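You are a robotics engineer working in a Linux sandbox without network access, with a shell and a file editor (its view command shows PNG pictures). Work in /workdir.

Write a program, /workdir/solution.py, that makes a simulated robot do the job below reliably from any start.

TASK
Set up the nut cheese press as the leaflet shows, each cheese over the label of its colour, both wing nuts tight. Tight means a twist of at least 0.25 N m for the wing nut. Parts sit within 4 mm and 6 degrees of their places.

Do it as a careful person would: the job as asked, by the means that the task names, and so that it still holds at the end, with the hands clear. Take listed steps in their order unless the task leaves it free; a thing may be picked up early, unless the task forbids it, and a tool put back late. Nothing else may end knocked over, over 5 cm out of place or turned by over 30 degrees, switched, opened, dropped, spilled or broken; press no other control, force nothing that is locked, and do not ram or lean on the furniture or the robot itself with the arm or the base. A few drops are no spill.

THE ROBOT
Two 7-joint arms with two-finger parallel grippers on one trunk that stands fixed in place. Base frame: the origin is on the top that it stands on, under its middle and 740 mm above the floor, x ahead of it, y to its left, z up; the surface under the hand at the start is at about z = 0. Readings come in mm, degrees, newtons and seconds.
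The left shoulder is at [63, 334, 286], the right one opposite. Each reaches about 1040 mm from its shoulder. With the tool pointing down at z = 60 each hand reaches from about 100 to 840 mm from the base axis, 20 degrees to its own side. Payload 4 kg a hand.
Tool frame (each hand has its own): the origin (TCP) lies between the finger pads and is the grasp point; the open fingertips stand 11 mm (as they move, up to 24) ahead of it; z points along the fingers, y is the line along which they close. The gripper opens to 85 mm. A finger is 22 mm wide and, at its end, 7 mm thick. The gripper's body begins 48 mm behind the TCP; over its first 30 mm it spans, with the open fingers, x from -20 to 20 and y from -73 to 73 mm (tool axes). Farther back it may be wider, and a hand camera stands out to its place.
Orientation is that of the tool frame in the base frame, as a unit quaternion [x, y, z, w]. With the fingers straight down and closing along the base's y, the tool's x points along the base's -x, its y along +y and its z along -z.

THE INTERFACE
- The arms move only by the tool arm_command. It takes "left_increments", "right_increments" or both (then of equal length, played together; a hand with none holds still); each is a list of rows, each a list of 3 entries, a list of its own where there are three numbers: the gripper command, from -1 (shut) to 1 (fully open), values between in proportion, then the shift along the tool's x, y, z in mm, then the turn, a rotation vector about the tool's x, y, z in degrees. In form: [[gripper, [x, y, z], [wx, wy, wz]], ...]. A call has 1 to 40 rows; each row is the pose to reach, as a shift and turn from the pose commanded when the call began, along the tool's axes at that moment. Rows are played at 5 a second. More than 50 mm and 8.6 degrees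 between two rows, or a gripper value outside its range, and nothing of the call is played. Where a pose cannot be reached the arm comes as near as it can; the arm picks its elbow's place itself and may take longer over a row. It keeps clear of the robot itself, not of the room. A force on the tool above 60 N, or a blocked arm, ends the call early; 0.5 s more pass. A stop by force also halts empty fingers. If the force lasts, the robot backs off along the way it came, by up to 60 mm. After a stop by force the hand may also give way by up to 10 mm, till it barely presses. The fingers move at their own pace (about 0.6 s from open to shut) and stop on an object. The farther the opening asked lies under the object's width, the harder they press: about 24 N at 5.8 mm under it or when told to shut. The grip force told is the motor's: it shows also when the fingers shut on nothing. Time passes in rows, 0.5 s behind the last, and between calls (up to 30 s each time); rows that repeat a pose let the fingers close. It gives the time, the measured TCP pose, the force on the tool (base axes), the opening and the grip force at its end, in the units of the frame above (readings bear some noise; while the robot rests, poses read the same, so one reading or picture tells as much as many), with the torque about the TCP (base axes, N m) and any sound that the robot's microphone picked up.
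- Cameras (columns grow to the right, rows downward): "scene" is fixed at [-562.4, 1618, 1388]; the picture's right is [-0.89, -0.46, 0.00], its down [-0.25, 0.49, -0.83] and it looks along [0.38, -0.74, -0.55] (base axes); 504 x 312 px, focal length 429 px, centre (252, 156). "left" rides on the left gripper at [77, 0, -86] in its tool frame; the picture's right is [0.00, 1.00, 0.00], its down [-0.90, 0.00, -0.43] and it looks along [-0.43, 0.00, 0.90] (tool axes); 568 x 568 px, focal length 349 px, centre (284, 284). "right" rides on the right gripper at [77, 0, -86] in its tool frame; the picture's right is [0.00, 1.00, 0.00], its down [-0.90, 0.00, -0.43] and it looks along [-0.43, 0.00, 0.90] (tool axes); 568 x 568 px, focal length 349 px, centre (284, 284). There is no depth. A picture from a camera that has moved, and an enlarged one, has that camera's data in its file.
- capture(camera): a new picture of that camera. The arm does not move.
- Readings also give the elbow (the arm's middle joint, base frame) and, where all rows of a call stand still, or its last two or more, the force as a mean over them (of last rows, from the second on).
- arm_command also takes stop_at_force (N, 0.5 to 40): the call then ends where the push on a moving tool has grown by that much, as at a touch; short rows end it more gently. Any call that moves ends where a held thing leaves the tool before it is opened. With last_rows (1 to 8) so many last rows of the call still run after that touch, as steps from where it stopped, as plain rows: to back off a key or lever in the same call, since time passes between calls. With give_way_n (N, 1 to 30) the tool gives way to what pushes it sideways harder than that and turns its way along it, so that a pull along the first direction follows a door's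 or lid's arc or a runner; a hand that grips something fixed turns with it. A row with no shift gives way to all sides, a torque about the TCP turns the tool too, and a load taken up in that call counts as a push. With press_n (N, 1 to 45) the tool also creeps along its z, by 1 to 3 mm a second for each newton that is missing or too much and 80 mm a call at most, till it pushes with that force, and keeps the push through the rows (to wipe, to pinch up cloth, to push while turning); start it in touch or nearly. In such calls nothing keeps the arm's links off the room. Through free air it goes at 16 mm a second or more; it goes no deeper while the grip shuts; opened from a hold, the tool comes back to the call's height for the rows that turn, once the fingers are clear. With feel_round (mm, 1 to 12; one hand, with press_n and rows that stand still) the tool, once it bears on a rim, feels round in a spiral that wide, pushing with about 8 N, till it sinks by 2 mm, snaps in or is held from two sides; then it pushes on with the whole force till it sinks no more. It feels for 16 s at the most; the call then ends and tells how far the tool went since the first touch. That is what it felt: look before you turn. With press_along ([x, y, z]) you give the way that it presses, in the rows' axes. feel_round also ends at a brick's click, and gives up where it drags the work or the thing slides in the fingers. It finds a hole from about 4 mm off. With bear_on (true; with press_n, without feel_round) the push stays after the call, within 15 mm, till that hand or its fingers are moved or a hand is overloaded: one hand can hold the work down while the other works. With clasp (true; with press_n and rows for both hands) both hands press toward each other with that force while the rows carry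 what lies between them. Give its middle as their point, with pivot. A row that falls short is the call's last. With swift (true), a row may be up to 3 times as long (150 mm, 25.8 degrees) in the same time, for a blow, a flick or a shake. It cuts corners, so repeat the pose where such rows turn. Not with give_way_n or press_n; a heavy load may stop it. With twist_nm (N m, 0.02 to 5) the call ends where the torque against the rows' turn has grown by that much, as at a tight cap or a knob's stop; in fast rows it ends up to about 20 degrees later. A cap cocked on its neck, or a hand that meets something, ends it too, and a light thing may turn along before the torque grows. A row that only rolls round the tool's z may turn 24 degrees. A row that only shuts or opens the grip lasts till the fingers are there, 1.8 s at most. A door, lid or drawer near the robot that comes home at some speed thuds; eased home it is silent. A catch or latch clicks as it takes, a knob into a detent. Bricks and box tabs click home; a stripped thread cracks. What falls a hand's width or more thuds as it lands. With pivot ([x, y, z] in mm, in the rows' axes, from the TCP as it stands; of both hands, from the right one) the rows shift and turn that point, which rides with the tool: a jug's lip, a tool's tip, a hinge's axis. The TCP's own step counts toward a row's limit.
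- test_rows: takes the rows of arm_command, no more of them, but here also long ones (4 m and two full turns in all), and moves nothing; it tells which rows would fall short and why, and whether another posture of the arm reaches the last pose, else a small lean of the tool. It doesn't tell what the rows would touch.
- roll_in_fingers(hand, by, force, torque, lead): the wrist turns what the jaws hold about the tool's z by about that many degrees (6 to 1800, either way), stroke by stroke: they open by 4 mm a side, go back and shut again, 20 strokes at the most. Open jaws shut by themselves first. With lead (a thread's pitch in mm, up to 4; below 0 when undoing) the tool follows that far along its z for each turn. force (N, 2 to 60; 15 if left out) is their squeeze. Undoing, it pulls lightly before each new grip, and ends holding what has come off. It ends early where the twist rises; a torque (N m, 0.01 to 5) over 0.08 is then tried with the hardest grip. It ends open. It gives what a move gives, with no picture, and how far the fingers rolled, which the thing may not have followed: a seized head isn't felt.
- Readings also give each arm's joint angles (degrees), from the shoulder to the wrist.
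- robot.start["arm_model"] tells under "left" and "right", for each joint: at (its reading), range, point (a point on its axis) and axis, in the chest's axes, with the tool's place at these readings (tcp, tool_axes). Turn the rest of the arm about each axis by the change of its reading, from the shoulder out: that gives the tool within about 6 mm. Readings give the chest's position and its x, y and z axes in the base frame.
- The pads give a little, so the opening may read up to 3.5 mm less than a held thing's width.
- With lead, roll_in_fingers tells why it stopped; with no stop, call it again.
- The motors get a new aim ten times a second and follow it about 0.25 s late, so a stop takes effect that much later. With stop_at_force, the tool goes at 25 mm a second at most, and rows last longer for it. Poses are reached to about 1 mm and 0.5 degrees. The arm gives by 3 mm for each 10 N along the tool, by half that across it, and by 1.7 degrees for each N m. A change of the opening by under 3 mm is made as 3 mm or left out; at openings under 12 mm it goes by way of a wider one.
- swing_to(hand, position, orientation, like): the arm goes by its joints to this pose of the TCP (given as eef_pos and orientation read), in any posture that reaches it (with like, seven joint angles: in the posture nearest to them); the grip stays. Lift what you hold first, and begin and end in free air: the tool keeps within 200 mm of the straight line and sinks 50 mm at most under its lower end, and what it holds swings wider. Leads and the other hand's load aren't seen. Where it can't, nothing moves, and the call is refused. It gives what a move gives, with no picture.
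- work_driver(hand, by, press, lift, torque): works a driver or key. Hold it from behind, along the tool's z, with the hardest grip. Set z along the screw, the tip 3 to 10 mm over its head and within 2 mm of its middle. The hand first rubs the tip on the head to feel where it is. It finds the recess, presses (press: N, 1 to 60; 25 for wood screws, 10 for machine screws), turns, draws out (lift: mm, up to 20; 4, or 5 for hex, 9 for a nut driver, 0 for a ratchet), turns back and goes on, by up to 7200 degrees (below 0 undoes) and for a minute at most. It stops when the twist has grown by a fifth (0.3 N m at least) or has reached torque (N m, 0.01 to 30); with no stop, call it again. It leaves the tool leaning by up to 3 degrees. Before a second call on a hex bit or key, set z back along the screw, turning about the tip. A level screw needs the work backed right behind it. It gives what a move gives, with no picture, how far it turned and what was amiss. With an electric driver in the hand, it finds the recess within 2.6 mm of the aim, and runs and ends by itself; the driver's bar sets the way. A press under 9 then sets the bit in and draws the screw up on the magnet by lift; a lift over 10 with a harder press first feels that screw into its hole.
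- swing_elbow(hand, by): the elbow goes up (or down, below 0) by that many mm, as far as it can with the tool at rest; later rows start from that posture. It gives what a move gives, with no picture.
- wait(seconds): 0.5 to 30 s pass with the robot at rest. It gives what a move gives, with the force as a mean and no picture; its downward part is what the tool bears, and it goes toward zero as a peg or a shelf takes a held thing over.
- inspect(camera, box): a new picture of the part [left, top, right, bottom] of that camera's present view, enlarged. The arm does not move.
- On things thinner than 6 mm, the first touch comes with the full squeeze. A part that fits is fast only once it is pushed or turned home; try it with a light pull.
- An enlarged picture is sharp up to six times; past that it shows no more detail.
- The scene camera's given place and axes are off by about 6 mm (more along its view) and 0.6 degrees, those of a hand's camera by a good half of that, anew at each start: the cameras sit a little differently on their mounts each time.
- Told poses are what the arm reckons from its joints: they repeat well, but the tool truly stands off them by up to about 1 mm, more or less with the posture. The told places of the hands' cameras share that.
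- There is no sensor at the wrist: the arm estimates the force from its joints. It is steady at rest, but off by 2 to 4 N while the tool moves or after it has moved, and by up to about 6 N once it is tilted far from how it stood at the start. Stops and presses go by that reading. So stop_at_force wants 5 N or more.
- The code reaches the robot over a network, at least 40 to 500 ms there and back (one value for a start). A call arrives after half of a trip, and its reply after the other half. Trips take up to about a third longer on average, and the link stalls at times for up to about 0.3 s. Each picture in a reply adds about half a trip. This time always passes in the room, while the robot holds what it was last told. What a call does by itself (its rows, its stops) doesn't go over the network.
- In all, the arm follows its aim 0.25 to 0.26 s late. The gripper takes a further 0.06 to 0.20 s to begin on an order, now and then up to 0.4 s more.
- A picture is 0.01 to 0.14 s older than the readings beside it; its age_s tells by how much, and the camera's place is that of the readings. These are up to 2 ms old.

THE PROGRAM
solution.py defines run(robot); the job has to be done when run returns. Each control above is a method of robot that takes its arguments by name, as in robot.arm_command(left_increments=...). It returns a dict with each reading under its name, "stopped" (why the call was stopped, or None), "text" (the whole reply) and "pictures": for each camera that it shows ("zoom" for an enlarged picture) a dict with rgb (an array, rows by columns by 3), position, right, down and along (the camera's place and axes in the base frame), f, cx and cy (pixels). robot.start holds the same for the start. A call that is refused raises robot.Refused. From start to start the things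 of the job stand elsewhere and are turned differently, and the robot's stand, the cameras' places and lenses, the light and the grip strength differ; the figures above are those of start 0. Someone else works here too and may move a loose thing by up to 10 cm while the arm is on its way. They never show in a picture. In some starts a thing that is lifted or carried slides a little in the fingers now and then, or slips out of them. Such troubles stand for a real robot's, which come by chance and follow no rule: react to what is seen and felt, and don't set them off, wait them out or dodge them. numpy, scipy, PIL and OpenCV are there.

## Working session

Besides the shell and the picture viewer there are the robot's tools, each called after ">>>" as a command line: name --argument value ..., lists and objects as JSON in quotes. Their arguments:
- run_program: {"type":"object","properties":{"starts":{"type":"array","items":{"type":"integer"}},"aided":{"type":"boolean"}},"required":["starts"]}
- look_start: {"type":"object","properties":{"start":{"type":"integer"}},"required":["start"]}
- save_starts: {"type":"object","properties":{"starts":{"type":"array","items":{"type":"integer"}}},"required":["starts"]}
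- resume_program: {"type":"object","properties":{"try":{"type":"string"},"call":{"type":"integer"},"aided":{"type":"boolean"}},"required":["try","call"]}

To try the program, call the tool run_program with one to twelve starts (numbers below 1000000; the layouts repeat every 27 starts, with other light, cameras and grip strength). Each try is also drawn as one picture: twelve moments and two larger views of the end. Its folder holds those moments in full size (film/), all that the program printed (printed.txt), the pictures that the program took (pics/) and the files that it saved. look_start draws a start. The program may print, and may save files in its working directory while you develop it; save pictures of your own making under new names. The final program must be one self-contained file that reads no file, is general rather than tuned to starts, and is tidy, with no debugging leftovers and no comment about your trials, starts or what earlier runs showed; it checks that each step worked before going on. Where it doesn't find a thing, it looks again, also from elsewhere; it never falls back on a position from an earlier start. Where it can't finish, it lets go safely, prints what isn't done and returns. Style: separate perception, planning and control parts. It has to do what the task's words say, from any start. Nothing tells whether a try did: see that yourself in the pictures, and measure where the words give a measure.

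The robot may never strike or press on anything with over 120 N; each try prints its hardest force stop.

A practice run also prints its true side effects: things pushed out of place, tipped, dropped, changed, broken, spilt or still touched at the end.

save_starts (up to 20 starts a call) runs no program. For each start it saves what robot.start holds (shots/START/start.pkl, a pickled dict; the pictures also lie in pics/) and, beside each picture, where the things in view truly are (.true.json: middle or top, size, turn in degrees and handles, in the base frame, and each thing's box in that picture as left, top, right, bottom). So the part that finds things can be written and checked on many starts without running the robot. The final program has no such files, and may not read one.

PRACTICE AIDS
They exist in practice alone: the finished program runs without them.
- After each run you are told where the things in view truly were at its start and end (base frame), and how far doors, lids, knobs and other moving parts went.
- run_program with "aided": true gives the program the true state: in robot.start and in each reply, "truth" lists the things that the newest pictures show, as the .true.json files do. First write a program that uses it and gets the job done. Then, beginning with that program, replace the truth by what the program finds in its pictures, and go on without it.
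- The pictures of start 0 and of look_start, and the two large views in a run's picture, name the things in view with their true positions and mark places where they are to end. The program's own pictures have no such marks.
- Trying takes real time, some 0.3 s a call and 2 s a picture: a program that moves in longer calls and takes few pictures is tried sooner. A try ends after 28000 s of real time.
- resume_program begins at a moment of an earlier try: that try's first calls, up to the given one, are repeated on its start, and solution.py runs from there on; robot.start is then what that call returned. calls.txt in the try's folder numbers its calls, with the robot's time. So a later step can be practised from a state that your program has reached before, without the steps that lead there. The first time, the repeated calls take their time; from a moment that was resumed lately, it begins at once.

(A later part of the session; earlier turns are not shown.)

>>> run_program --starts '[118,124,125,126,127,128,129,130,131,132,133,134]'

```text
start 118: the program ran to its end; ended at 883 s after 189 calls; force stops 0; side effects: none; picture: runs/041_start118/film.png
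truly, at the start (base frame, mm): press slab middle [373.0, -34.0, 78.0], turned -89.0 degrees; drip pan middle [454.0, 305.0, 13.0], turned -89.0 degrees; drain plate middle [362.0, 389.0, 11.0], turned -89.0 degrees; cheese mould middle [275.0, 387.0, 28.0], turned -89.0 degrees; paprika nut cheese middle [270.0, -320.0, 16.0], turned -90.0 degrees; press plunger middle [348.0, -235.0, 24.0], turned -90.0 degrees; drain plate middle [364.0, 304.0, 11.0], turned -89.0 degrees; cheese mould middle [277.0, 302.0, 28.0], turned -89.0 degrees; plain nut cheese middle [270.0, -405.0, 16.0], turned -90.0 degrees; press plunger middle [348.0, -320.0, 24.0], turned -90.0 degrees; drain plate middle [365.0, 219.0, 11.0], turned -89.0 degrees; cheese mould middle [278.0, 217.0, 28.0], turned -89.0 degrees; herb nut cheese middle [270.0, -235.0, 16.0], turned -90.0 degrees; press plunger middle [348.0, -405.0, 24.0], turned -90.0 degrees; press bar middle [480.0, -320.0, 24.0], turned -90.0 degrees; press spring middle [490.0, 38.0, 15.0], turned -109.0 degrees
truly, at the end (base frame, mm): press slab middle [373.0, -34.0, 78.0], turned -89.0 degrees; drip pan middle [373.0, -35.0, 28.0], turned -89.0 degrees; drain plate middle [373.0, 31.0, 30.0], turned -103.0 degrees; cheese mould middle [373.0, 31.0, 55.0], turned -103.0 degrees; paprika nut cheese middle [270.0, -320.0, 16.0], turned -90.0 degrees; press plunger middle [348.0, -235.0, 24.0], turned -90.0 degrees; drain plate middle [374.0, -34.0, 30.0], turned -88.0 degrees; cheese mould middle [373.0, -35.0, 55.0], turned -74.0 degrees; plain nut cheese middle [270.0, -405.0, 16.0], turned -90.0 degrees; press plunger middle [348.0, -320.0, 24.0], turned -90.0 degrees; drain plate middle [375.0, -101.0, 30.0], turned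 167.0 degrees; cheese mould middle [375.0, -101.0, 55.0], turned -13.0 degrees; press plunger middle [348.0, -405.0, 24.0], turned -90.0 degrees; press bar middle [480.0, -320.0, 24.0], turned -90.0 degrees; press spring middle [490.0, 38.0, 15.0], turned -109.0 degrees; press spring middle [418.0, -270.0, 19.0], turned -90.0 degrees
Trying again: the fingers have no room at the cheese
Trying again: the fingers have no room at the cheese
Trying again: the fingers have no room at the cheese
Trying again: the fingers have no room at the cheese
Trying again: the fingers have no room at the cheese
Trying again: the fingers have no room at the cheese
Trying again: the fingers have no room at the cheese
Trying again: the fingers have no room at the cheese
Trying again: the fingers have no room at the cheese
Not done, as the cheese will not go into its place (parts not in place: bar, plunger, plunger, plunger, cheese, cheese, cheese, spring, spring, wing nut, wing nut; wing nuts not tight: 2)

start 124: the program ran to its end; ended at 818 s after 368 calls; force stops 0; side effects: none; picture: runs/041_start124/film.png
truly, at the start (base frame, mm): press slab middle [375.0, -20.0, 78.0], turned -90.0 degrees; drip pan middle [450.0, 322.0, 13.0], turned -89.0 degrees; drain plate middle [359.0, 406.0, 11.0], turned -89.0 degrees; cheese mould middle [272.0, 404.0, 28.0], turned -89.0 degrees; paprika nut cheese middle [270.0, -320.0, 16.0], turned -90.0 degrees; press plunger middle [348.0, -235.0, 24.0], turned -90.0 degrees; drain plate middle [360.0, 321.0, 11.0], turned -89.0 degrees; cheese mould middle [273.0, 319.0, 28.0], turned -89.0 degrees; plain nut cheese middle [270.0, -405.0, 16.0], turned -90.0 degrees; press plunger middle [348.0, -320.0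, 24.0], turned -90.0 degrees; drain plate middle [361.0, 236.0, 11.0], turned -89.0 degrees; cheese mould middle [274.0, 234.0, 28.0], turned -89.0 degrees; herb nut cheese middle [270.0, -235.0, 16.0], turned -90.0 degrees; press plunger middle [348.0, -405.0, 24.0], turned -90.0 degrees; press bar middle [481.0, -287.0, 24.0], turned -96.0 degrees; press spring middle [490.0, 93.0, 15.0], turned -150.0 degrees
truly, at the end (base frame, mm): press slab middle [375.0, -20.0, 78.0], turned -90.0 degrees; drip pan middle [375.0, -21.0, 28.0], turned -90.0 degrees; drain plate middle [375.0, 45.0, 30.0], turned -89.0 degrees; cheese mould middle [375.0, 45.0, 55.0], turned -149.0 degrees; press plunger middle [376.0, -85.0, 81.0], turned -88.0 degrees; drain plate middle [376.0, -21.0, 30.0], turned -75.0 degrees; cheese mould middle [376.0, -20.0, 55.0], turned -74.0 degrees; press plunger middle [376.0, -20.0, 81.0], turned -87.0 degrees; drain plate middle [375.0, -87.0, 30.0], turned 166.0 degrees; cheese mould middle [376.0, -86.0, 55.0], turned -14.0 degrees; press plunger middle [375.0, 46.0, 81.0], turned -88.0 degrees; press bar middle [376.0, -20.0, 109.0], turned -90.0 degrees; press spring middle [375.0, 95.0, 131.0], turned 179.0 degrees; wing nut middle [375.0, -136.0, 158.0], turned 119.0 degrees; wing nut middle [375.0, 96.0, 157.0], turned -35.0 degrees; cheese tray middle [370.0, -320.0, 8.0], turned -90.0 degrees
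The press is set up, with both wing nuts tight.

start 125: the program ran to its end; ended at 801 s after 368 calls; force stops 0; side effects: none; picture: runs/041_start125/film.png
truly, at the start (base frame, mm): press slab middle [345.0, -20.0, 78.0], turned -90.0 degrees; drip pan middle [443.0, 289.0, 13.0], turned -88.0 degrees; drain plate middle [350.0, 371.0, 11.0], turned -88.0 degrees; cheese mould middle [263.0, 367.0, 28.0], turned -88.0 degrees; paprika nut cheese middle [267.0, -326.0, 16.0], turned -90.0 degrees; press plunger middle [345.0, -241.0, 24.0], turned -90.0 degrees; drain plate middle [353.0, 286.0, 11.0], turned -88.0 degrees; cheese mould middle [266.0, 282.0, 28.0], turned -88.0 degrees; plain nut cheese middle [266.0, -411.0, 16.0], turned -90.0 degrees; press plunger middle [345.0, -326.0, 24.0], turned -90.0 degrees; drain plate middle [356.0, 201.0, 11.0], turned -88.0 degrees; cheese mould middle [269.0, 197.0, 28.0], turned -88.0 degrees; herb nut cheese middle [267.0, -241.0, 16.0], turned -90.0 degrees; press plunger middle [344.0, -411.0, 24.0], turned -90.0 degrees; press bar middle [477.0, -327.0, 24.0], turned -90.0 degrees; press spring middle [456.0, -31.0, 15.0], turned 44.0 degrees
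truly, at the end (base frame, mm): press slab middle [344.0, -20.0, 78.0], turned -90.0 degrees; drip pan middle [345.0, -21.0, 28.0], turned -90.0 degrees; drain plate middle [345.0, 45.0, 30.0], turned 168.0 degrees; cheese mould middle [344.0, 45.0, 55.0], turned -118.0 degrees; drain plate middle [344.0, -20.0, 30.0], turned -87.0 degrees; cheese mould middle [343.0, -19.0, 55.0], turned -89.0 degrees; drain plate middle [345.0, -86.0, 30.0], turned 167.0 degrees; cheese mould middle [344.0, -86.0, 55.0], turned -88.0 degrees; press bar middle [345.0, -19.0, 109.0], turned -90.0 degrees; cheese tray middle [367.0, -326.0, 8.0], turned -90.0 degrees; mould tray middle [358.0, 286.0, 7.0], turned -88.0 degrees; kitchen roll middle [660.0, 370.0, 115.0], turned -120.0 degrees; lid middle [665.0, -490.0, 126.0], turned -105.0 degrees; stoneware jar middle [665.0, -490.0, 61.0], turned -105.0 degrees; napkin middle [386.0, -644.0, 19.0], its own corners [[339.0, -664.0, 1.0], [288.0, -597.0, 1.0], [383.0, -563.0, 1.0], [474.0, -733.0, 1.0]], 26% lying open; lid middle [665.0, -630.0, 143.0], turned -112.0 degrees
The press is set up, with both wing nuts tight.

start 126: the program ran to its end; ended at 819 s after 379 calls; force stops 0; side effects: none; picture: runs/041_start126/film.png
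truly, at the start (base frame, mm): press slab middle [351.0, -15.0, 78.0], turned -92.0 degrees; drip pan middle [446.0, 305.0, 13.0], turned -87.0 degrees; drain plate middle [351.0, 385.0, 11.0], turned -87.0 degrees; cheese mould middle [264.0, 379.0, 28.0], turned -87.0 degrees; paprika nut cheese middle [270.0, -320.0, 16.0], turned -90.0 degrees; press plunger middle [348.0, -235.0, 24.0], turned -90.0 degrees; drain plate middle [356.0, 300.0, 11.0], turned -87.0 degrees; cheese mould middle [270.0, 294.0, 28.0], turned -87.0 degrees; plain nut cheese middle [270.0, -405.0, 16.0], turned -90.0 degrees; press plunger middle [348.0, -320.0, 24.0], turned -90.0 degrees; drain plate middle [362.0, 215.0, 11.0], turned -87.0 degrees; cheese mould middle [275.0, 210.0, 28.0], turned -87.0 degrees; herb nut cheese middle [270.0, -235.0, 16.0], turned -90.0 degrees; press plunger middle [348.0, -405.0, 24.0], turned -90.0 degrees; press bar middle [478.0, -253.0, 24.0], turned 88.0 degrees; press spring middle [443.0, -80.0, 15.0], turned 174.0 degrees
truly, at the end (base frame, mm): press slab middle [350.0, -15.0, 78.0], turned -92.0 degrees; drip pan middle [350.0, -15.0, 28.0], turned -91.0 degrees; drain plate middle [352.0, 51.0, 30.0], turned -73.0 degrees; cheese mould middle [352.0, 51.0, 55.0], turned -118.0 degrees; press plunger middle [350.0, -80.0, 81.0], turned -92.0 degrees; drain plate middle [350.0, -16.0, 30.0], turned -87.0 degrees; cheese mould middle [350.0, -15.0, 55.0], turned -55.0 degrees; press plunger middle [350.0, -16.0, 81.0], turned -94.0 degrees; drain plate middle [350.0, -81.0, 30.0], turned -88.0 degrees; cheese mould middle [349.0, -80.0, 55.0], turned -88.0 degrees; press plunger middle [352.0, 51.0, 81.0], turned -93.0 degrees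; press bar middle [350.0, -14.0, 109.0], turned 88.0 degrees; press spring middle [348.0, -131.0, 132.0], turned -142.0 degrees; press spring middle [354.0, 101.0, 131.0], turned -85.0 degrees; wing nut middle [347.0, -131.0, 158.0], turned -54.0 degrees; wing nut middle [353.0, 101.0, 157.0], turned -7.0 degrees
Trying again: the fingers met something at the cheese
The press is set up, with both wing nuts tight.

start 127: the program ran to its end; ended at 827 s after 374 calls; force stops 0; side effects: none; picture: runs/041_start127/film.png
truly, at the start (base frame, mm): press slab middle [380.0, -14.0, 78.0], turned -87.0 degrees; drip pan middle [438.0, 322.0, 13.0], turned -88.0 degrees; drain plate middle [345.0, 405.0, 11.0], turned -88.0 degrees; cheese mould middle [258.0, 402.0, 28.0], turned -88.0 degrees; paprika nut cheese middle [270.0, -320.0, 16.0], turned -90.0 degrees; press plunger middle [348.0, -235.0, 24.0], turned -90.0 degrees; drain plate middle [348.0, 320.0, 11.0], turned -88.0 degrees; cheese mould middle [261.0, 317.0, 28.0], turned -88.0 degrees; plain nut cheese middle [270.0, -405.0, 16.0], turned -90.0 degrees; press plunger middle [348.0, -320.0, 24.0], turned -90.0 degrees; drain plate middle [350.0, 235.0, 11.0], turned -88.0 degrees; cheese mould middle [263.0, 232.0, 28.0], turned -88.0 degrees; herb nut cheese middle [270.0, -235.0, 16.0], turned -90.0 degrees; press plunger middle [348.0, -405.0, 24.0], turned -90.0 degrees; press bar middle [488.0, -468.0, 20.0], turned 74.0 degrees; press spring middle [503.0, -77.0, 15.0], turned 9.0 degrees
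truly, at the end (base frame, mm): press slab middle [380.0, -14.0, 78.0], turned -87.0 degrees; drip pan middle [380.0, -15.0, 28.0], turned -87.0 degrees; drain plate middle [377.0, 52.0, 30.0], turned -85.0 degrees; cheese mould middle [378.0, 51.0, 55.0], turned -115.0 degrees; press plunger middle [385.0, -79.0, 81.0], turned -87.0 degrees; drain plate middle [381.0, -14.0, 30.0], turned -100.0 degrees; cheese mould middle [381.0, -14.0, 55.0], turned -55.0 degrees; press plunger middle [380.0, -14.0, 81.0], turned -84.0 degrees; drain plate middle [384.0, -80.0, 30.0], turned -99.0 degrees; cheese mould middle [385.0, -79.0, 55.0], turned -70.0 degrees; press plunger middle [378.0, 52.0, 81.0], turned -115.0 degrees; press bar middle [380.0, -14.0, 109.0], turned 93.0 degrees; wing nut middle [386.0, -130.0, 158.0], turned -56.0 degrees; wing nut middle [373.0, 101.0, 157.0], turned -39.0 degrees; cheese tray middle [370.0, -320.0, 8.0], turned -90.0 degrees; mould tray middle [353.0, 320.0, 7.0], turned -88.0 degrees
The press is set up, with both wing nuts tight.

start 128: the program ran to its end; ended at 1057 s after 435 calls; force stops 0; side effects: none; picture: runs/041_start128/film.png
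truly, at the start (base frame, mm): press slab middle [357.0, -9.0, 78.0], turned -88.0 degrees; drip pan middle [432.0, 297.0, 13.0], turned -88.0 degrees; cheese mould middle [251.0, 374.0, 28.0], turned -88.0 degrees; paprika nut cheese middle [270.0, -320.0, 16.0], turned -90.0 degrees; press plunger middle [348.0, -235.0, 24.0], turned -90.0 degrees; drain plate middle [342.0, 293.0, 11.0], turned -88.0 degrees; cheese mould middle [255.0, 290.0, 28.0], turned -88.0 degrees; plain nut cheese middle [270.0, -405.0, 16.0], turned -90.0 degrees; press plunger middle [348.0, -320.0, 24.0], turned -90.0 degrees; drain plate middle [345.0, 208.0, 11.0], turned -88.0 degrees; cheese mould middle [258.0, 205.0, 28.0], turned -88.0 degrees; herb nut cheese middle [270.0, -235.0, 16.0], turned -90.0 degrees; press plunger middle [348.0, -405.0, 24.0], turned -90.0 degrees; press bar middle [541.0, -369.0, 8.0], turned 88.0 degrees; press spring middle [500.0, 2.0, 15.0], turned 113.0 degrees; press spring middle [418.0, -270.0, 19.0], turned -90.0 degrees
truly, at the end (base frame, mm): press slab middle [356.0, -9.0, 78.0], turned -88.0 degrees; drip pan middle [357.0, -10.0, 28.0], turned -87.0 degrees; drain plate middle [354.0, 56.0, 30.0], turned -99.0 degrees; cheese mould middle [353.0, 56.0, 55.0], turned -130.0 degrees; press plunger middle [358.0, -74.0, 81.0], turned -86.0 degrees; drain plate middle [357.0, -11.0, 30.0], turned -85.0 degrees; cheese mould middle [357.0, -11.0, 55.0], turned -100.0 degrees; press plunger middle [357.0, -10.0, 81.0], turned -85.0 degrees; drain plate middle [360.0, -75.0, 30.0], turned -48.0 degrees; cheese mould middle [359.0, -75.0, 55.0], turned -10.0 degrees; press plunger middle [353.0, 56.0, 81.0], turned -100.0 degrees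; press bar middle [357.0, -9.0, 109.0], turned 92.0 degrees; press spring middle [360.0, -125.0, 132.0], turned 175.0 degrees; wing nut middle [361.0, -125.0, 158.0], turned 120.0 degrees; wing nut middle [352.0, 107.0, 157.0], turned -37.0 degrees; cheese tray middle [370.0, -320.0, 8.0], turned -90.0 degrees
Trying again: stopped in row 5 (left hand): the held thing left the tool; the commanded pose is now the measured one
Trying again: stopped in row 5 (right hand): the held thing left the tool; the commanded pose is now the measured one
The press is set up, with both wing nuts tight.

start 129: the program ran to its end; ended at 1104 s after 401 calls; force stops 0; side effects: none; picture: runs/041_start129/film.png
truly, at the start (base frame, mm): press slab middle [392.0, -21.0, 78.0], turned -79.0 degrees; drip pan middle [449.0, 287.0, 13.0], turned -88.0 degrees; drain plate middle [357.0, 369.0, 11.0], turned -88.0 degrees; cheese mould middle [270.0, 367.0, 28.0], turned -88.0 degrees; paprika nut cheese middle [270.0, -320.0, 16.0], turned -90.0 degrees; press plunger middle [348.0, -235.0, 24.0], turned -90.0 degrees; drain plate middle [359.0, 284.0, 11.0], turned -88.0 degrees; cheese mould middle [272.0, 282.0, 28.0], turned -88.0 degrees; plain nut cheese middle [270.0, -405.0, 16.0], turned -90.0 degrees; press plunger middle [348.0, -320.0, 24.0], turned -90.0 degrees; drain plate middle [361.0, 199.0, 11.0], turned -88.0 degrees; cheese mould middle [275.0, 197.0, 28.0], turned -88.0 degrees; herb nut cheese middle [270.0, -235.0, 16.0], turned -90.0 degrees; press plunger middle [348.0, -405.0, 24.0], turned -90.0 degrees; press bar middle [480.0, -320.0, 24.0], turned -90.0 degrees; press spring middle [505.0, -65.0, 15.0], turned 79.0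 degrees
truly, at the end (base frame, mm): press slab middle [391.0, -21.0, 78.0], turned -79.0 degrees; drip pan middle [391.0, -21.0, 28.0], turned 101.0 degrees; drain plate middle [379.0, 44.0, 30.0], turned -77.0 degrees; cheese mould middle [380.0, 44.0, 55.0], turned -123.0 degrees; press plunger middle [405.0, -85.0, 81.0], turned -94.0 degrees; drain plate middle [391.0, -21.0, 30.0], turned -93.0 degrees; cheese mould middle [392.0, -21.0, 55.0], turned -78.0 degrees; press plunger middle [392.0, -21.0, 81.0], turned -94.0 degrees; drain plate middle [404.0, -85.0, 30.0], turned -152.0 degrees; cheese mould middle [404.0, -85.0, 55.0], turned -78.0 degrees; press plunger middle [380.0, 45.0, 81.0], turned -92.0 degrees; press bar middle [392.0, -22.0, 109.0], turned -79.0 degrees; wing nut middle [413.0, -135.0, 158.0], turned -117.0 degrees; wing nut middle [369.0, 93.0, 157.0], turned 151.0 degrees; cheese tray middle [370.0, -320.0, 8.0], turned -90.0 degrees; mould tray middle [364.0, 284.0, 7.0], turned -88.0 degrees
Trying again: the fingers missed the wing nut
The press is set up, with both wing nuts tight.

start 130: the program ran to its end; ended at 840 s after 365 calls; force stops 0; side effects: none; picture: runs/041_start130/film.png
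truly, at the start (base frame, mm): press slab middle [370.0, -16.0, 78.0], turned -94.0 degrees; drip pan middle [451.0, 296.0, 13.0], turned -90.0 degrees; drain plate middle [361.0, 380.0, 11.0], turned -90.0 degrees; cheese mould middle [274.0, 380.0, 28.0], turned -90.0 degrees; paprika nut cheese middle [270.0, -320.0, 16.0], turned -90.0 degrees; press plunger middle [348.0, -235.0, 24.0], turned -90.0 degrees; drain plate middle [361.0, 295.0, 11.0], turned -90.0 degrees; cheese mould middle [274.0, 295.0, 28.0], turned -90.0 degrees; plain nut cheese middle [270.0, -405.0, 16.0], turned -90.0 degrees; press plunger middle [348.0, -320.0, 24.0], turned -90.0 degrees; drain plate middle [362.0, 210.0, 11.0], turned -90.0 degrees; cheese mould middle [275.0, 210.0, 28.0], turned -90.0 degrees; herb nut cheese middle [270.0, -235.0, 16.0], turned -90.0 degrees; press plunger middle [348.0, -405.0, 24.0], turned -90.0 degrees; press bar middle [493.0, -363.0, 24.0], turned 95.0 degrees; press spring middle [466.0, 37.0, 15.0], turned 103.0 degrees
truly, at the end (base frame, mm): press slab middle [369.0, -16.0, 78.0], turned -93.0 degrees; drip pan middle [369.0, -16.0, 28.0], turned -93.0 degrees; drain plate middle [374.0, 49.0, 30.0], turned -78.0 degrees; cheese mould middle [373.0, 49.0, 55.0], turned -107.0 degrees; press plunger middle [366.0, -81.0, 81.0], turned -91.0 degrees; drain plate middle [370.0, -16.0, 30.0], turned -92.0 degrees; cheese mould middle [370.0, -15.0, 55.0], turned -78.0 degrees; press plunger middle [370.0, -15.0, 81.0], turned -91.0 degrees; drain plate middle [366.0, -81.0, 30.0], turned -93.0 degrees; cheese mould middle [366.0, -81.0, 55.0], turned -78.0 degrees; press plunger middle [373.0, 50.0, 81.0], turned -90.0 degrees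; press bar middle [370.0, -16.0, 109.0], turned 87.0 degrees; press spring middle [376.0, 100.0, 131.0], turned 100.0 degrees; press spring middle [363.0, -131.0, 132.0], turned -100.0 degrees; wing nut middle [363.0, -132.0, 158.0], turned 119.0 degrees; wing nut middle [375.0, 100.0, 157.0], turned -36.0 degrees
The press is set up, with both wing nuts tight.

start 131: the program ran to its end; ended at 1000 s after 425 calls; force stops 0; side effects: none; picture: runs/041_start131/film.png
truly, at the start (base frame, mm): press slab middle [381.0, -14.0, 78.0], turned -95.0 degrees; drip pan middle [455.0, 280.0, 13.0], turned -90.0 degrees; drain plate middle [365.0, 365.0, 11.0], turned -90.0 degrees; cheese mould middle [278.0, 365.0, 28.0], turned -90.0 degrees; paprika nut cheese middle [266.0, -321.0, 16.0], turned -91.0 degrees; press plunger middle [345.0, -237.0, 24.0], turned -91.0 degrees; drain plate middle [365.0, 280.0, 11.0], turned -90.0 degrees; cheese mould middle [278.0, 280.0, 28.0], turned -90.0 degrees; plain nut cheese middle [265.0, -405.0, 16.0], turned -91.0 degrees; press plunger middle [344.0, -322.0, 24.0], turned -91.0 degrees; drain plate middle [365.0, 195.0, 11.0], turned -90.0 degrees; herb nut cheese middle [267.0, -236.0, 16.0], turned -91.0 degrees; press plunger middle [343.0, -407.0, 24.0], turned -91.0 degrees; press bar middle [476.0, -323.0, 24.0], turned -91.0 degrees; press spring middle [492.0, -114.0, 15.0], turned 120.0 degrees; press spring middle [415.0, -273.0, 19.0], turned -91.0 degrees
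truly, at the end (base frame, mm): press slab middle [379.0, -14.0, 78.0], turned -96.0 degrees; drip pan middle [379.0, -14.0, 28.0], turned -96.0 degrees; drain plate middle [386.0, 51.0, 30.0], turned -81.0 degrees; cheese mould middle [385.0, 51.0, 55.0], turned -122.0 degrees; drain plate middle [379.0, -14.0, 30.0], turned -96.0 degrees; cheese mould middle [380.0, -14.0, 55.0], turned -81.0 degrees; cheese mould middle [373.0, -79.0, 55.0], turned -96.0 degrees; press bar middle [379.0, -14.0, 109.0], turned -96.0 degrees; cheese tray middle [366.0, -322.0, 8.0], turned -91.0 degrees; mould tray middle [370.0, 280.0, 7.0], turned -90.0 degrees; kitchen roll middle [660.0, 370.0, 115.0], turned -120.0 degrees; lid middle [665.0, -490.0, 126.0], turned -105.0 degrees; stoneware jar middle [665.0, -490.0, 61.0], turned -105.0 degrees; napkin middle [386.0, -644.0, 19.0], its own corners [[339.0, -664.0, 1.0], [288.0, -597.0, 1.0], [383.0, -563.0, 1.0], [473.0, -733.0, 1.0]], 26% lying open; sesame tin middle [665.0, -630.0, 68.0], turned -112.0 degrees; leaflet middle [633.0, -20.0, 133.0], turned -90.0 degrees
Trying again: the fingers missed the cheese
Trying again: stopped in row 5 (right hand): the held thing left the tool; the commanded pose is now the measured one
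Trying again: the fingers missed the wing nut
The press is set up, with both wing nuts tight.

start 132: the program ran to its end; ended at 807 s after 381 calls; force stops 0; side effects: none; picture: runs/041_start132/film.png
truly, at the start (base frame, mm): press slab middle [345.0, -20.0, 78.0], turned -90.0 degrees; drip pan middle [445.0, 303.0, 13.0], turned -86.0 degrees; drain plate middle [349.0, 382.0, 11.0], turned -86.0 degrees; cheese mould middle [263.0, 375.0, 28.0], turned -86.0 degrees; paprika nut cheese middle [270.0, -320.0, 16.0], turned -90.0 degrees; press plunger middle [348.0, -235.0, 24.0], turned -90.0 degrees; drain plate middle [356.0, 297.0, 11.0], turned -86.0 degrees; cheese mould middle [269.0, 290.0, 28.0], turned -86.0 degrees; plain nut cheese middle [270.0, -405.0, 16.0], turned -90.0 degrees; press plunger middle [348.0, -320.0, 24.0], turned -90.0 degrees; drain plate middle [362.0, 212.0, 11.0], turned -86.0 degrees; cheese mould middle [275.0, 206.0, 28.0], turned -86.0 degrees; herb nut cheese middle [270.0, -235.0, 16.0], turned -90.0 degrees; press plunger middle [348.0, -405.0, 24.0], turned -90.0 degrees; press bar middle [460.0, -242.0, 23.0], turned 91.0 degrees; press spring middle [510.0, -142.0, 15.0], turned -68.0 degrees
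truly, at the end (base frame, mm): press slab middle [342.0, -20.0, 78.0], turned -90.0 degrees; drip pan middle [343.0, -20.0, 28.0], turned -90.0 degrees; drain plate middle [343.0, 45.0, 30.0], turned -85.0 degrees; cheese mould middle [343.0, 45.0, 55.0], turned -115.0 degrees; press plunger middle [345.0, -86.0, 81.0], turned -88.0 degrees; drain plate middle [343.0, -21.0, 30.0], turned -100.0 degrees; cheese mould middle [344.0, -21.0, 55.0], turned -90.0 degrees; press plunger middle [343.0, -20.0, 81.0], turned -89.0 degrees; drain plate middle [344.0, -85.0, 30.0], turned 170.0 degrees; cheese mould middle [345.0, -86.0, 55.0], turned -70.0 degrees; press plunger middle [343.0, 46.0, 81.0], turned -91.0 degrees; press bar middle [343.0, -19.0, 109.0], turned 90.0 degrees; wing nut middle [342.0, 96.0, 157.0], turned -35.0 degrees; cheese tray middle [370.0, -320.0, 8.0], turned -90.0 degrees; mould tray middle [361.0, 297.0, 7.0], turned -86.0 degrees; kitchen roll middle [660.0, 370.0, 115.0], turned -120.0 degrees
Trying again: stopped in row 4 (right hand): the held thing left the tool; the commanded pose is now the measured one
The press is set up, with both wing nuts tight.

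start 133: the program ran to its end; ended at 942 s after 372 calls; force stops 0; side effects: none; picture: runs/041_start133/film.png
truly, at the start (base frame, mm): press slab middle [345.0, -20.0, 78.0], turned -90.0 degrees; drip pan middle [442.0, 304.0, 13.0], turned -95.0 degrees; drain plate middle [359.0, 396.0, 11.0], turned -95.0 degrees; cheese mould middle [272.0, 403.0, 28.0], turned -95.0 degrees; paprika nut cheese middle [270.0, -320.0, 16.0], turned -90.0 degrees; press plunger middle [348.0, -235.0, 24.0], turned -90.0 degrees; drain plate middle [352.0, 311.0, 11.0], turned -95.0 degrees; cheese mould middle [265.0, 318.0, 28.0], turned -95.0 degrees; plain nut cheese middle [270.0, -405.0, 16.0], turned -90.0 degrees; press plunger middle [348.0, -320.0, 24.0], turned -90.0 degrees; drain plate middle [345.0, 227.0, 11.0], turned -95.0 degrees; cheese mould middle [258.0, 234.0, 28.0], turned -95.0 degrees; herb nut cheese middle [270.0, -235.0, 16.0], turned -90.0 degrees; press plunger middle [348.0, -405.0, 24.0], turned -90.0 degrees; press bar middle [472.0, -386.0, 24.0], turned 92.0 degrees; press spring middle [433.0, -70.0, 15.0], turned 43.0 degrees
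truly, at the end (base frame, mm): press slab middle [345.0, -20.0, 78.0], turned -90.0 degrees; drip pan middle [345.0, -21.0, 28.0], turned -90.0 degrees; drain plate middle [345.0, 45.0, 30.0], turned 175.0 degrees; cheese mould middle [345.0, 46.0, 55.0], turned 175.0 degrees; press plunger middle [346.0, -85.0, 81.0], turned -92.0 degrees; drain plate middle [345.0, -20.0, 30.0], turned -109.0 degrees; cheese mould middle [346.0, -19.0, 55.0], turned -65.0 degrees; press plunger middle [346.0, -19.0, 81.0], turned -92.0 degrees; drain plate middle [345.0, -86.0, 30.0], turned -109.0 degrees; cheese mould middle [346.0, -85.0, 55.0], turned -20.0 degrees; press plunger middle [346.0, 46.0, 81.0], turned -92.0 degrees; press bar middle [345.0, -20.0, 109.0], turned 90.0 degrees; wing nut middle [344.0, -136.0, 158.0], turned 123.0 degrees; wing nut middle [345.0, 96.0, 157.0], turned -23.0 degrees; cheese tray middle [370.0, -320.0, 8.0], turned -90.0 degrees; mould tray middle [357.0, 311.0, 7.0], turned -95.0 degrees
The press is set up, with both wing nuts tight.

start 134: the program ran to its end; ended at 780 s after 367 calls; force stops 0; side effects: none; picture: runs/041_start134/film.png
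truly, at the start (base frame, mm): press slab middle [371.0, -12.0, 78.0], turned -84.0 degrees; drip pan middle [436.0, 298.0, 13.0], turned -86.0 degrees; drain plate middle [340.0, 377.0, 11.0], turned -86.0 degrees; cheese mould middle [254.0, 371.0, 28.0], turned -86.0 degrees; paprika nut cheese middle [264.0, -323.0, 16.0], turned -90.0 degrees; press plunger middle [342.0, -238.0, 24.0], turned -90.0 degrees; drain plate middle [346.0, 292.0, 11.0], turned -86.0 degrees; cheese mould middle [259.0, 286.0, 28.0], turned -86.0 degrees; plain nut cheese middle [264.0, -408.0, 16.0], turned -90.0 degrees; press plunger middle [342.0, -323.0, 24.0], turned -90.0 degrees; drain plate middle [352.0, 207.0, 11.0], turned -86.0 degrees; cheese mould middle [265.0, 201.0, 28.0], turned -86.0 degrees; herb nut cheese middle [264.0, -238.0, 16.0], turned -90.0 degrees; press plunger middle [342.0, -408.0, 24.0], turned -90.0 degrees; press bar middle [474.0, -323.0, 24.0], turned -90.0 degrees; press spring middle [434.0, -234.0, 19.0], turned 16.0 degrees
truly, at the end (base frame, mm): press slab middle [368.0, -12.0, 78.0], turned -84.0 degrees; drip pan middle [369.0, -12.0, 28.0], turned -83.0 degrees; drain plate middle [362.0, 53.0, 30.0], turned -169.0 degrees; cheese mould middle [361.0, 54.0, 55.0], turned -125.0 degrees; press plunger middle [376.0, -78.0, 81.0], turned -99.0 degrees; drain plate middle [369.0, -12.0, 30.0], turned -94.0 degrees; cheese mould middle [369.0, -12.0, 55.0], turned -93.0 degrees; press plunger middle [368.0, -12.0, 81.0], turned -86.0 degrees; drain plate middle [376.0, -77.0, 30.0], turned -95.0 degrees; cheese mould middle [376.0, -78.0, 55.0], turned -4.0 degrees; press plunger middle [361.0, 54.0, 81.0], turned -85.0 degrees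; press bar middle [368.0, -11.0, 109.0], turned -84.0 degrees; wing nut middle [381.0, -127.0, 158.0], turned -62.0 degrees; wing nut middle [355.0, 104.0, 157.0], turned -20.0 degrees; cheese tray middle [364.0, -323.0, 8.0], turned -90.0 degrees; mould tray middle [351.0, 292.0, 7.0], turned -86.0 degrees
The press is set up, with both wing nuts tight.
```

```bash
cd /workdir; grep -v "peak\| find \|[0-9] fallen " runs/041_start118/log.txt | cut -c1-200 | awk 'NR>=12' | grep -v "^#[0-9]*    [lr] t=" | awk '!/grasp cheese inf/ || c++<8' | head -130
```

```text
#18 mount [-2.92  0.99 -0.41] [ 0.11 -0.38  0.58] (0.82 0.78 0.82 0.71 0.76 0.79)
#18 tray 0.75 [ 370.87 -321.29    0.  ] 179.64
#18 labels [[-0.15  0.45] [ 0.01  0.13] [ 0.47  0.51]] ([0.4  0.66] [-0.03  0.11] [-0.13  0.47])
#18 ===== drip pan
#18 grasp drip pan 3.22 [452.81 304.01  25.13 271.     6.     0.1 ]
#20 follow drip pan 0.80 [452.88 305.64   4.  ] [0.1  0.11 0.  ]  90.94
#24 held drip pan 0.66 [0.42 0.41 0.23] [-0.    0.15  0.  ] 
#26 elbow -9.52
#27 held drip pan 0.67 [-0.1  -0.   -0.16] [-0.    0.21  0.  ] 
#27 follow slab 0.86 [372.63 -34.53   0.  ] [ 0.21 -0.63  0.  ]  90.60
#28 entry [ 0.14 -0.09 -9.27] 0.11
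#29 seat drip pan [-0.26 -0.09 -1.77] [-2.   0.2 -2.7]
#31 check drip pan 0.76 [ 0.65  0.02 -0.38] 0.09 
#31 ===== drain plate
#31 grasp drain plate 23.85 [364.71 219.06  34.97 240.    -0.     0.  ]
#33 follow drain plate 0.73 [364.8  219.13   4.  ] [0.08 0.07 0.  ]  0.00
#39 held drain plate 0.57 [-0.11  0.29  0.41] [-1.09  0.63 -0.  ] 
#39 follow slab 0.72 [372.79 -34.08   0.  ] [ 0.37 -0.18  0.  ]  90.57
#39 follow drip pan 0.65 [373.06 -34.97  19.  ] [ 0.27 -0.88  0.  ]  90.86
#40 entry [-0.07 -0.77 -8.39] 15.28
#41 seat drain plate [-0.17  1.03 -1.09] [-0.2  0.3  2.9]
#43 check drain plate 0.63 [ 0.64 -1.52  2.2 ] 2.52 
#43 ===== drain plate
#43 grasp drain plate 1.37 [363.28 303.96  34.97 150.     0.     0.  ]
#45 follow drain plate 0.69 [363.46 303.63   4.  ] [ 0.18 -0.33  0.  ]  0.00
#50 held drain plate 0.56 [-0.95  0.1   1.46] [ 0.36  0.64 -0.  ] 
#50 follow slab 0.77 [372.3 -33.9   0. ] [-0.35  0.46  0.  ]  90.67
#50 follow drip pan 0.67 [373.12 -34.38  19.  ] [ 0.83 -0.48  0.  ]  90.79
#51 entry [ 0.28  0.4  -8.64] -89.79
#52 seat drain plate [-0.77  0.18 -0.43] [-0.9 -0.2  0.3]
#54 check drain plate 0.58 [ 1.04 -0.54  1.72] 2.43 
#54 ===== drain plate
#54 grasp drain plate 12.69 [361.75 388.65  34.97 150.     0.     0.  ]
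#56 follow drain plate 0.67 [361.88 388.49   4.  ] [ 0.13 -0.16  0.  ]  0.00
#61 held drain plate 0.56 [-0.58  0.06 -0.32] [ 0.37  0.66 -0.  ] 
#61 follow slab 0.77 [372.7  -34.36   0.  ] [ 0.16 -0.32  0.  ]  90.51
#61 follow drip pan 0.71 [373.41 -33.79  19.  ] [0.71 0.57 0.  ]  90.69
#62 entry [-0.44 -0.2  -8.52] -74.92
#63 seat drain plate [-0.36  0.34 -1.52] [-0.9  0.3  2.6]
#65 check drain plate 0.66 [ 1.01 -0.97  0.32] 0.63 
#65 ===== mould
#65 grasp mould 3.89 [279.62 216.54  45.89 150.     3.     5.2 ]
#67 follow mould 0.92 [277.75 217.76   4.  ] [0.02 0.13 0.  ]  0.00
#72 held mould 0.71 [-0.   -0.03  0.35] [ 0.04  0.06 -0.  ] 
#72 follow slab 0.82 [372.69 -33.69   0.  ] [-0.37  0.5   0.  ]  90.51
#72 follow drain plate 0.67 [ 374.48 -100.32   23.3 ] [ 1.22 -1.14  0.  ]  90.51
#73 entry [  0.03  -0.4  -10.84] 14.62
#74 seat mould [ 0.34  0.86 -1.15] [-0.8  1.8  2.1]
#76 check mould 0.75 [-0.18 -1.04 -1.04] 0.04 
#76 ===== mould
#76 grasp mould 4.53 [279.29 305.53  46.68 225.    -8.49   8.49]
#78 follow mould 0.89 [276.18 302.63   4.  ] [-0.04  0.16  0.  ]  0.00
#83 held mould 0.72 [-0.31 -0.17  0.25] [-0.01  0.01 -0.  ] 
#83 follow slab 0.75 [372.6  -34.01   0.  ] [-0.72  0.27  0.  ]  90.48
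#83 follow drain plate 0.68 [373.85 -33.38  23.3 ] [1.25 0.63 0.  ]  90.48
#84 entry [ -0.35  -0.9  -10.51] 74.89
#85 seat mould [ 0.63  0.63 -1.22] [-0.2  0.4  1.4]
#87 check mould 0.80 [-0.24 -0.68 -0.61] 0.08 
#87 ===== mould
#87 grasp mould 6.59 [277.85 384.24  46.68 135.     8.49   8.49]
#89 follow mould 0.90 [274.83 387.25   4.  ] [ 0.05 -0.05  0.  ]  0.00
#94 held mould 0.69 [-0.15  0.29  0.62] [ 0.12  0.12 -0.  ] 
#94 follow slab 0.75 [372.57 -33.74   0.  ] [-0.56 -0.01  0.  ]  90.67
#94 follow drain plate 0.62 [372.86  30.1   23.3 ] [ 1.05 -1.65  0.  ]  90.67
#95 entry [  0.49   0.39 -10.41] -74.96
#96 seat mould [-0.01 -0.11 -0.91] [-1.  -0.1  1.2]
#98 check mould 0.76 [ 0.29 -0.25 -0.49] 0.41 
#98 ===== cheese
#98 grasp cheese 2.61 [ 273.31 -234.41   35.07  210.     -3.      5.2 ]
#101 follow cheese 0.80 [ 270.58 -235.42    4.  ] [-0.69  0.17  0.  ]  0.00
#106 held cheese 0.55 [-0.91  0.    1.83] [ 0.27 -0.47  0.  ] 
#106 follow slab 0.75 [373.62 -34.75   0.  ] [ 0.43 -0.03  0.  ]  90.10
#106 follow mould 0.68 [ 374.46 -101.25   31.3 ] [ 0.73 -1.    0.  ]  90.10
#107 entry [  0.38  -0.07 -46.98] 74.69
#108 seat cheese [0.22 0.1  0.24] [-0.5  1.4 -0.9]
#110 check cheese 0.65 [ 3.37 -1.31 -1.36] 1.01 
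#114 check cheese 0.67 [ 3.36 -1.91 -2.12] 1.33 
#118 check cheese 0.64 [ 3.56 -2.08 -2.36] 1.38 
#118 sought cheese 0.67 [ 378.06 -102.92   47.05] 8.88 
#118 grasp cheese inf False
#118 grasp cheese inf False
#118 MISHAP the fingers have no room at the cheese
#122 check cheese 0.62 [ 3.24 -1.43 -1.34] 1.63 
#126 check cheese 0.64 [ 3.45 -1.66 -1.4 ] 1.82 
#126 sought cheese 0.66 [ 379.45 -103.87   49.7 ] 12.48 
#126 grasp cheese inf False
#126 grasp cheese inf False
#126 MISHAP the fingers have no room at the cheese
#130 elbow -14.41
#131 check cheese 0.59 [ 3.23 -1.57 -1.75] 1.35 
#135 check cheese 0.63 [ 3.46 -1.79 -1.37] 2.05 
#135 sought cheese 0.64 [ 378.59 -102.9    49.36] 8.76 
#135 grasp cheese inf False
#135 grasp cheese inf False
#135 MISHAP the fingers have no room at the cheese
#139 elbow -13.49
#140 check cheese 0.60 [ 3.58 -1.36 -1.74] 1.85 
#144 check cheese 0.63 [ 3.43 -1.89 -1.29] 1.72 
#144 sought cheese 0.67 [ 378.97 -103.41   49.23] 10.53 
#144 grasp cheese inf False
#144 grasp cheese inf False
#144 MISHAP the fingers have no room at the cheese
#148 check cheese 0.61 [ 3.29 -1.27 -1.63] 1.19 
#152 check cheese 0.64 [ 3.43 -1.53 -1.28] 1.66 
#152 sought cheese 0.67 [ 379.46 -103.82   49.54] 11.25 
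#152 MISHAP the fingers have no room at the cheese
#156 elbow -10.75
#157 check cheese 0.62 [ 3.27 -1.29 -1.56] 1.71 
#161 check cheese 0.64 [ 3.29 -1.51 -1.13] 1.78 
#161 sought cheese 0.65 [ 378.79 -102.77   50.06] 9.68 
#161 MISHAP the fingers have no room at the cheese
#165 check cheese 0.61 [ 3.62 -1.4  -1.49] 3.04 
#169 check cheese 0.63 [ 3.37 -1.62 -0.9 ] 1.56 
#169 sought cheese 0.66 [ 379.29 -103.54   50.02] 10.22 
#169 MISHAP the fingers have no room at the cheese
#173 elbow -13.87
#174 check cheese 0.60 [ 3.32 -1.58 -1.82] 1.25 
#178 check cheese 0.66 [ 3.36 -1.45 -1.19] 1.66 
#178 sought cheese 0.70 [ 379.25 -103.36   49.72] 11.92 
#178 MISHAP the fingers have no room at the cheese
#182 elbow -13.10
#183 check cheese 0.61 [ 3.33 -1.56 -1.91] 1.20 
#187 check cheese 0.65 [ 3.33 -1.58 -1.37] 1.55 
#187 sought cheese 0.67 [ 378.81 -102.5    49.61] 8.57 
#187 MISHAP the fingers have no room at the cheese
#189 real 2106 s
```

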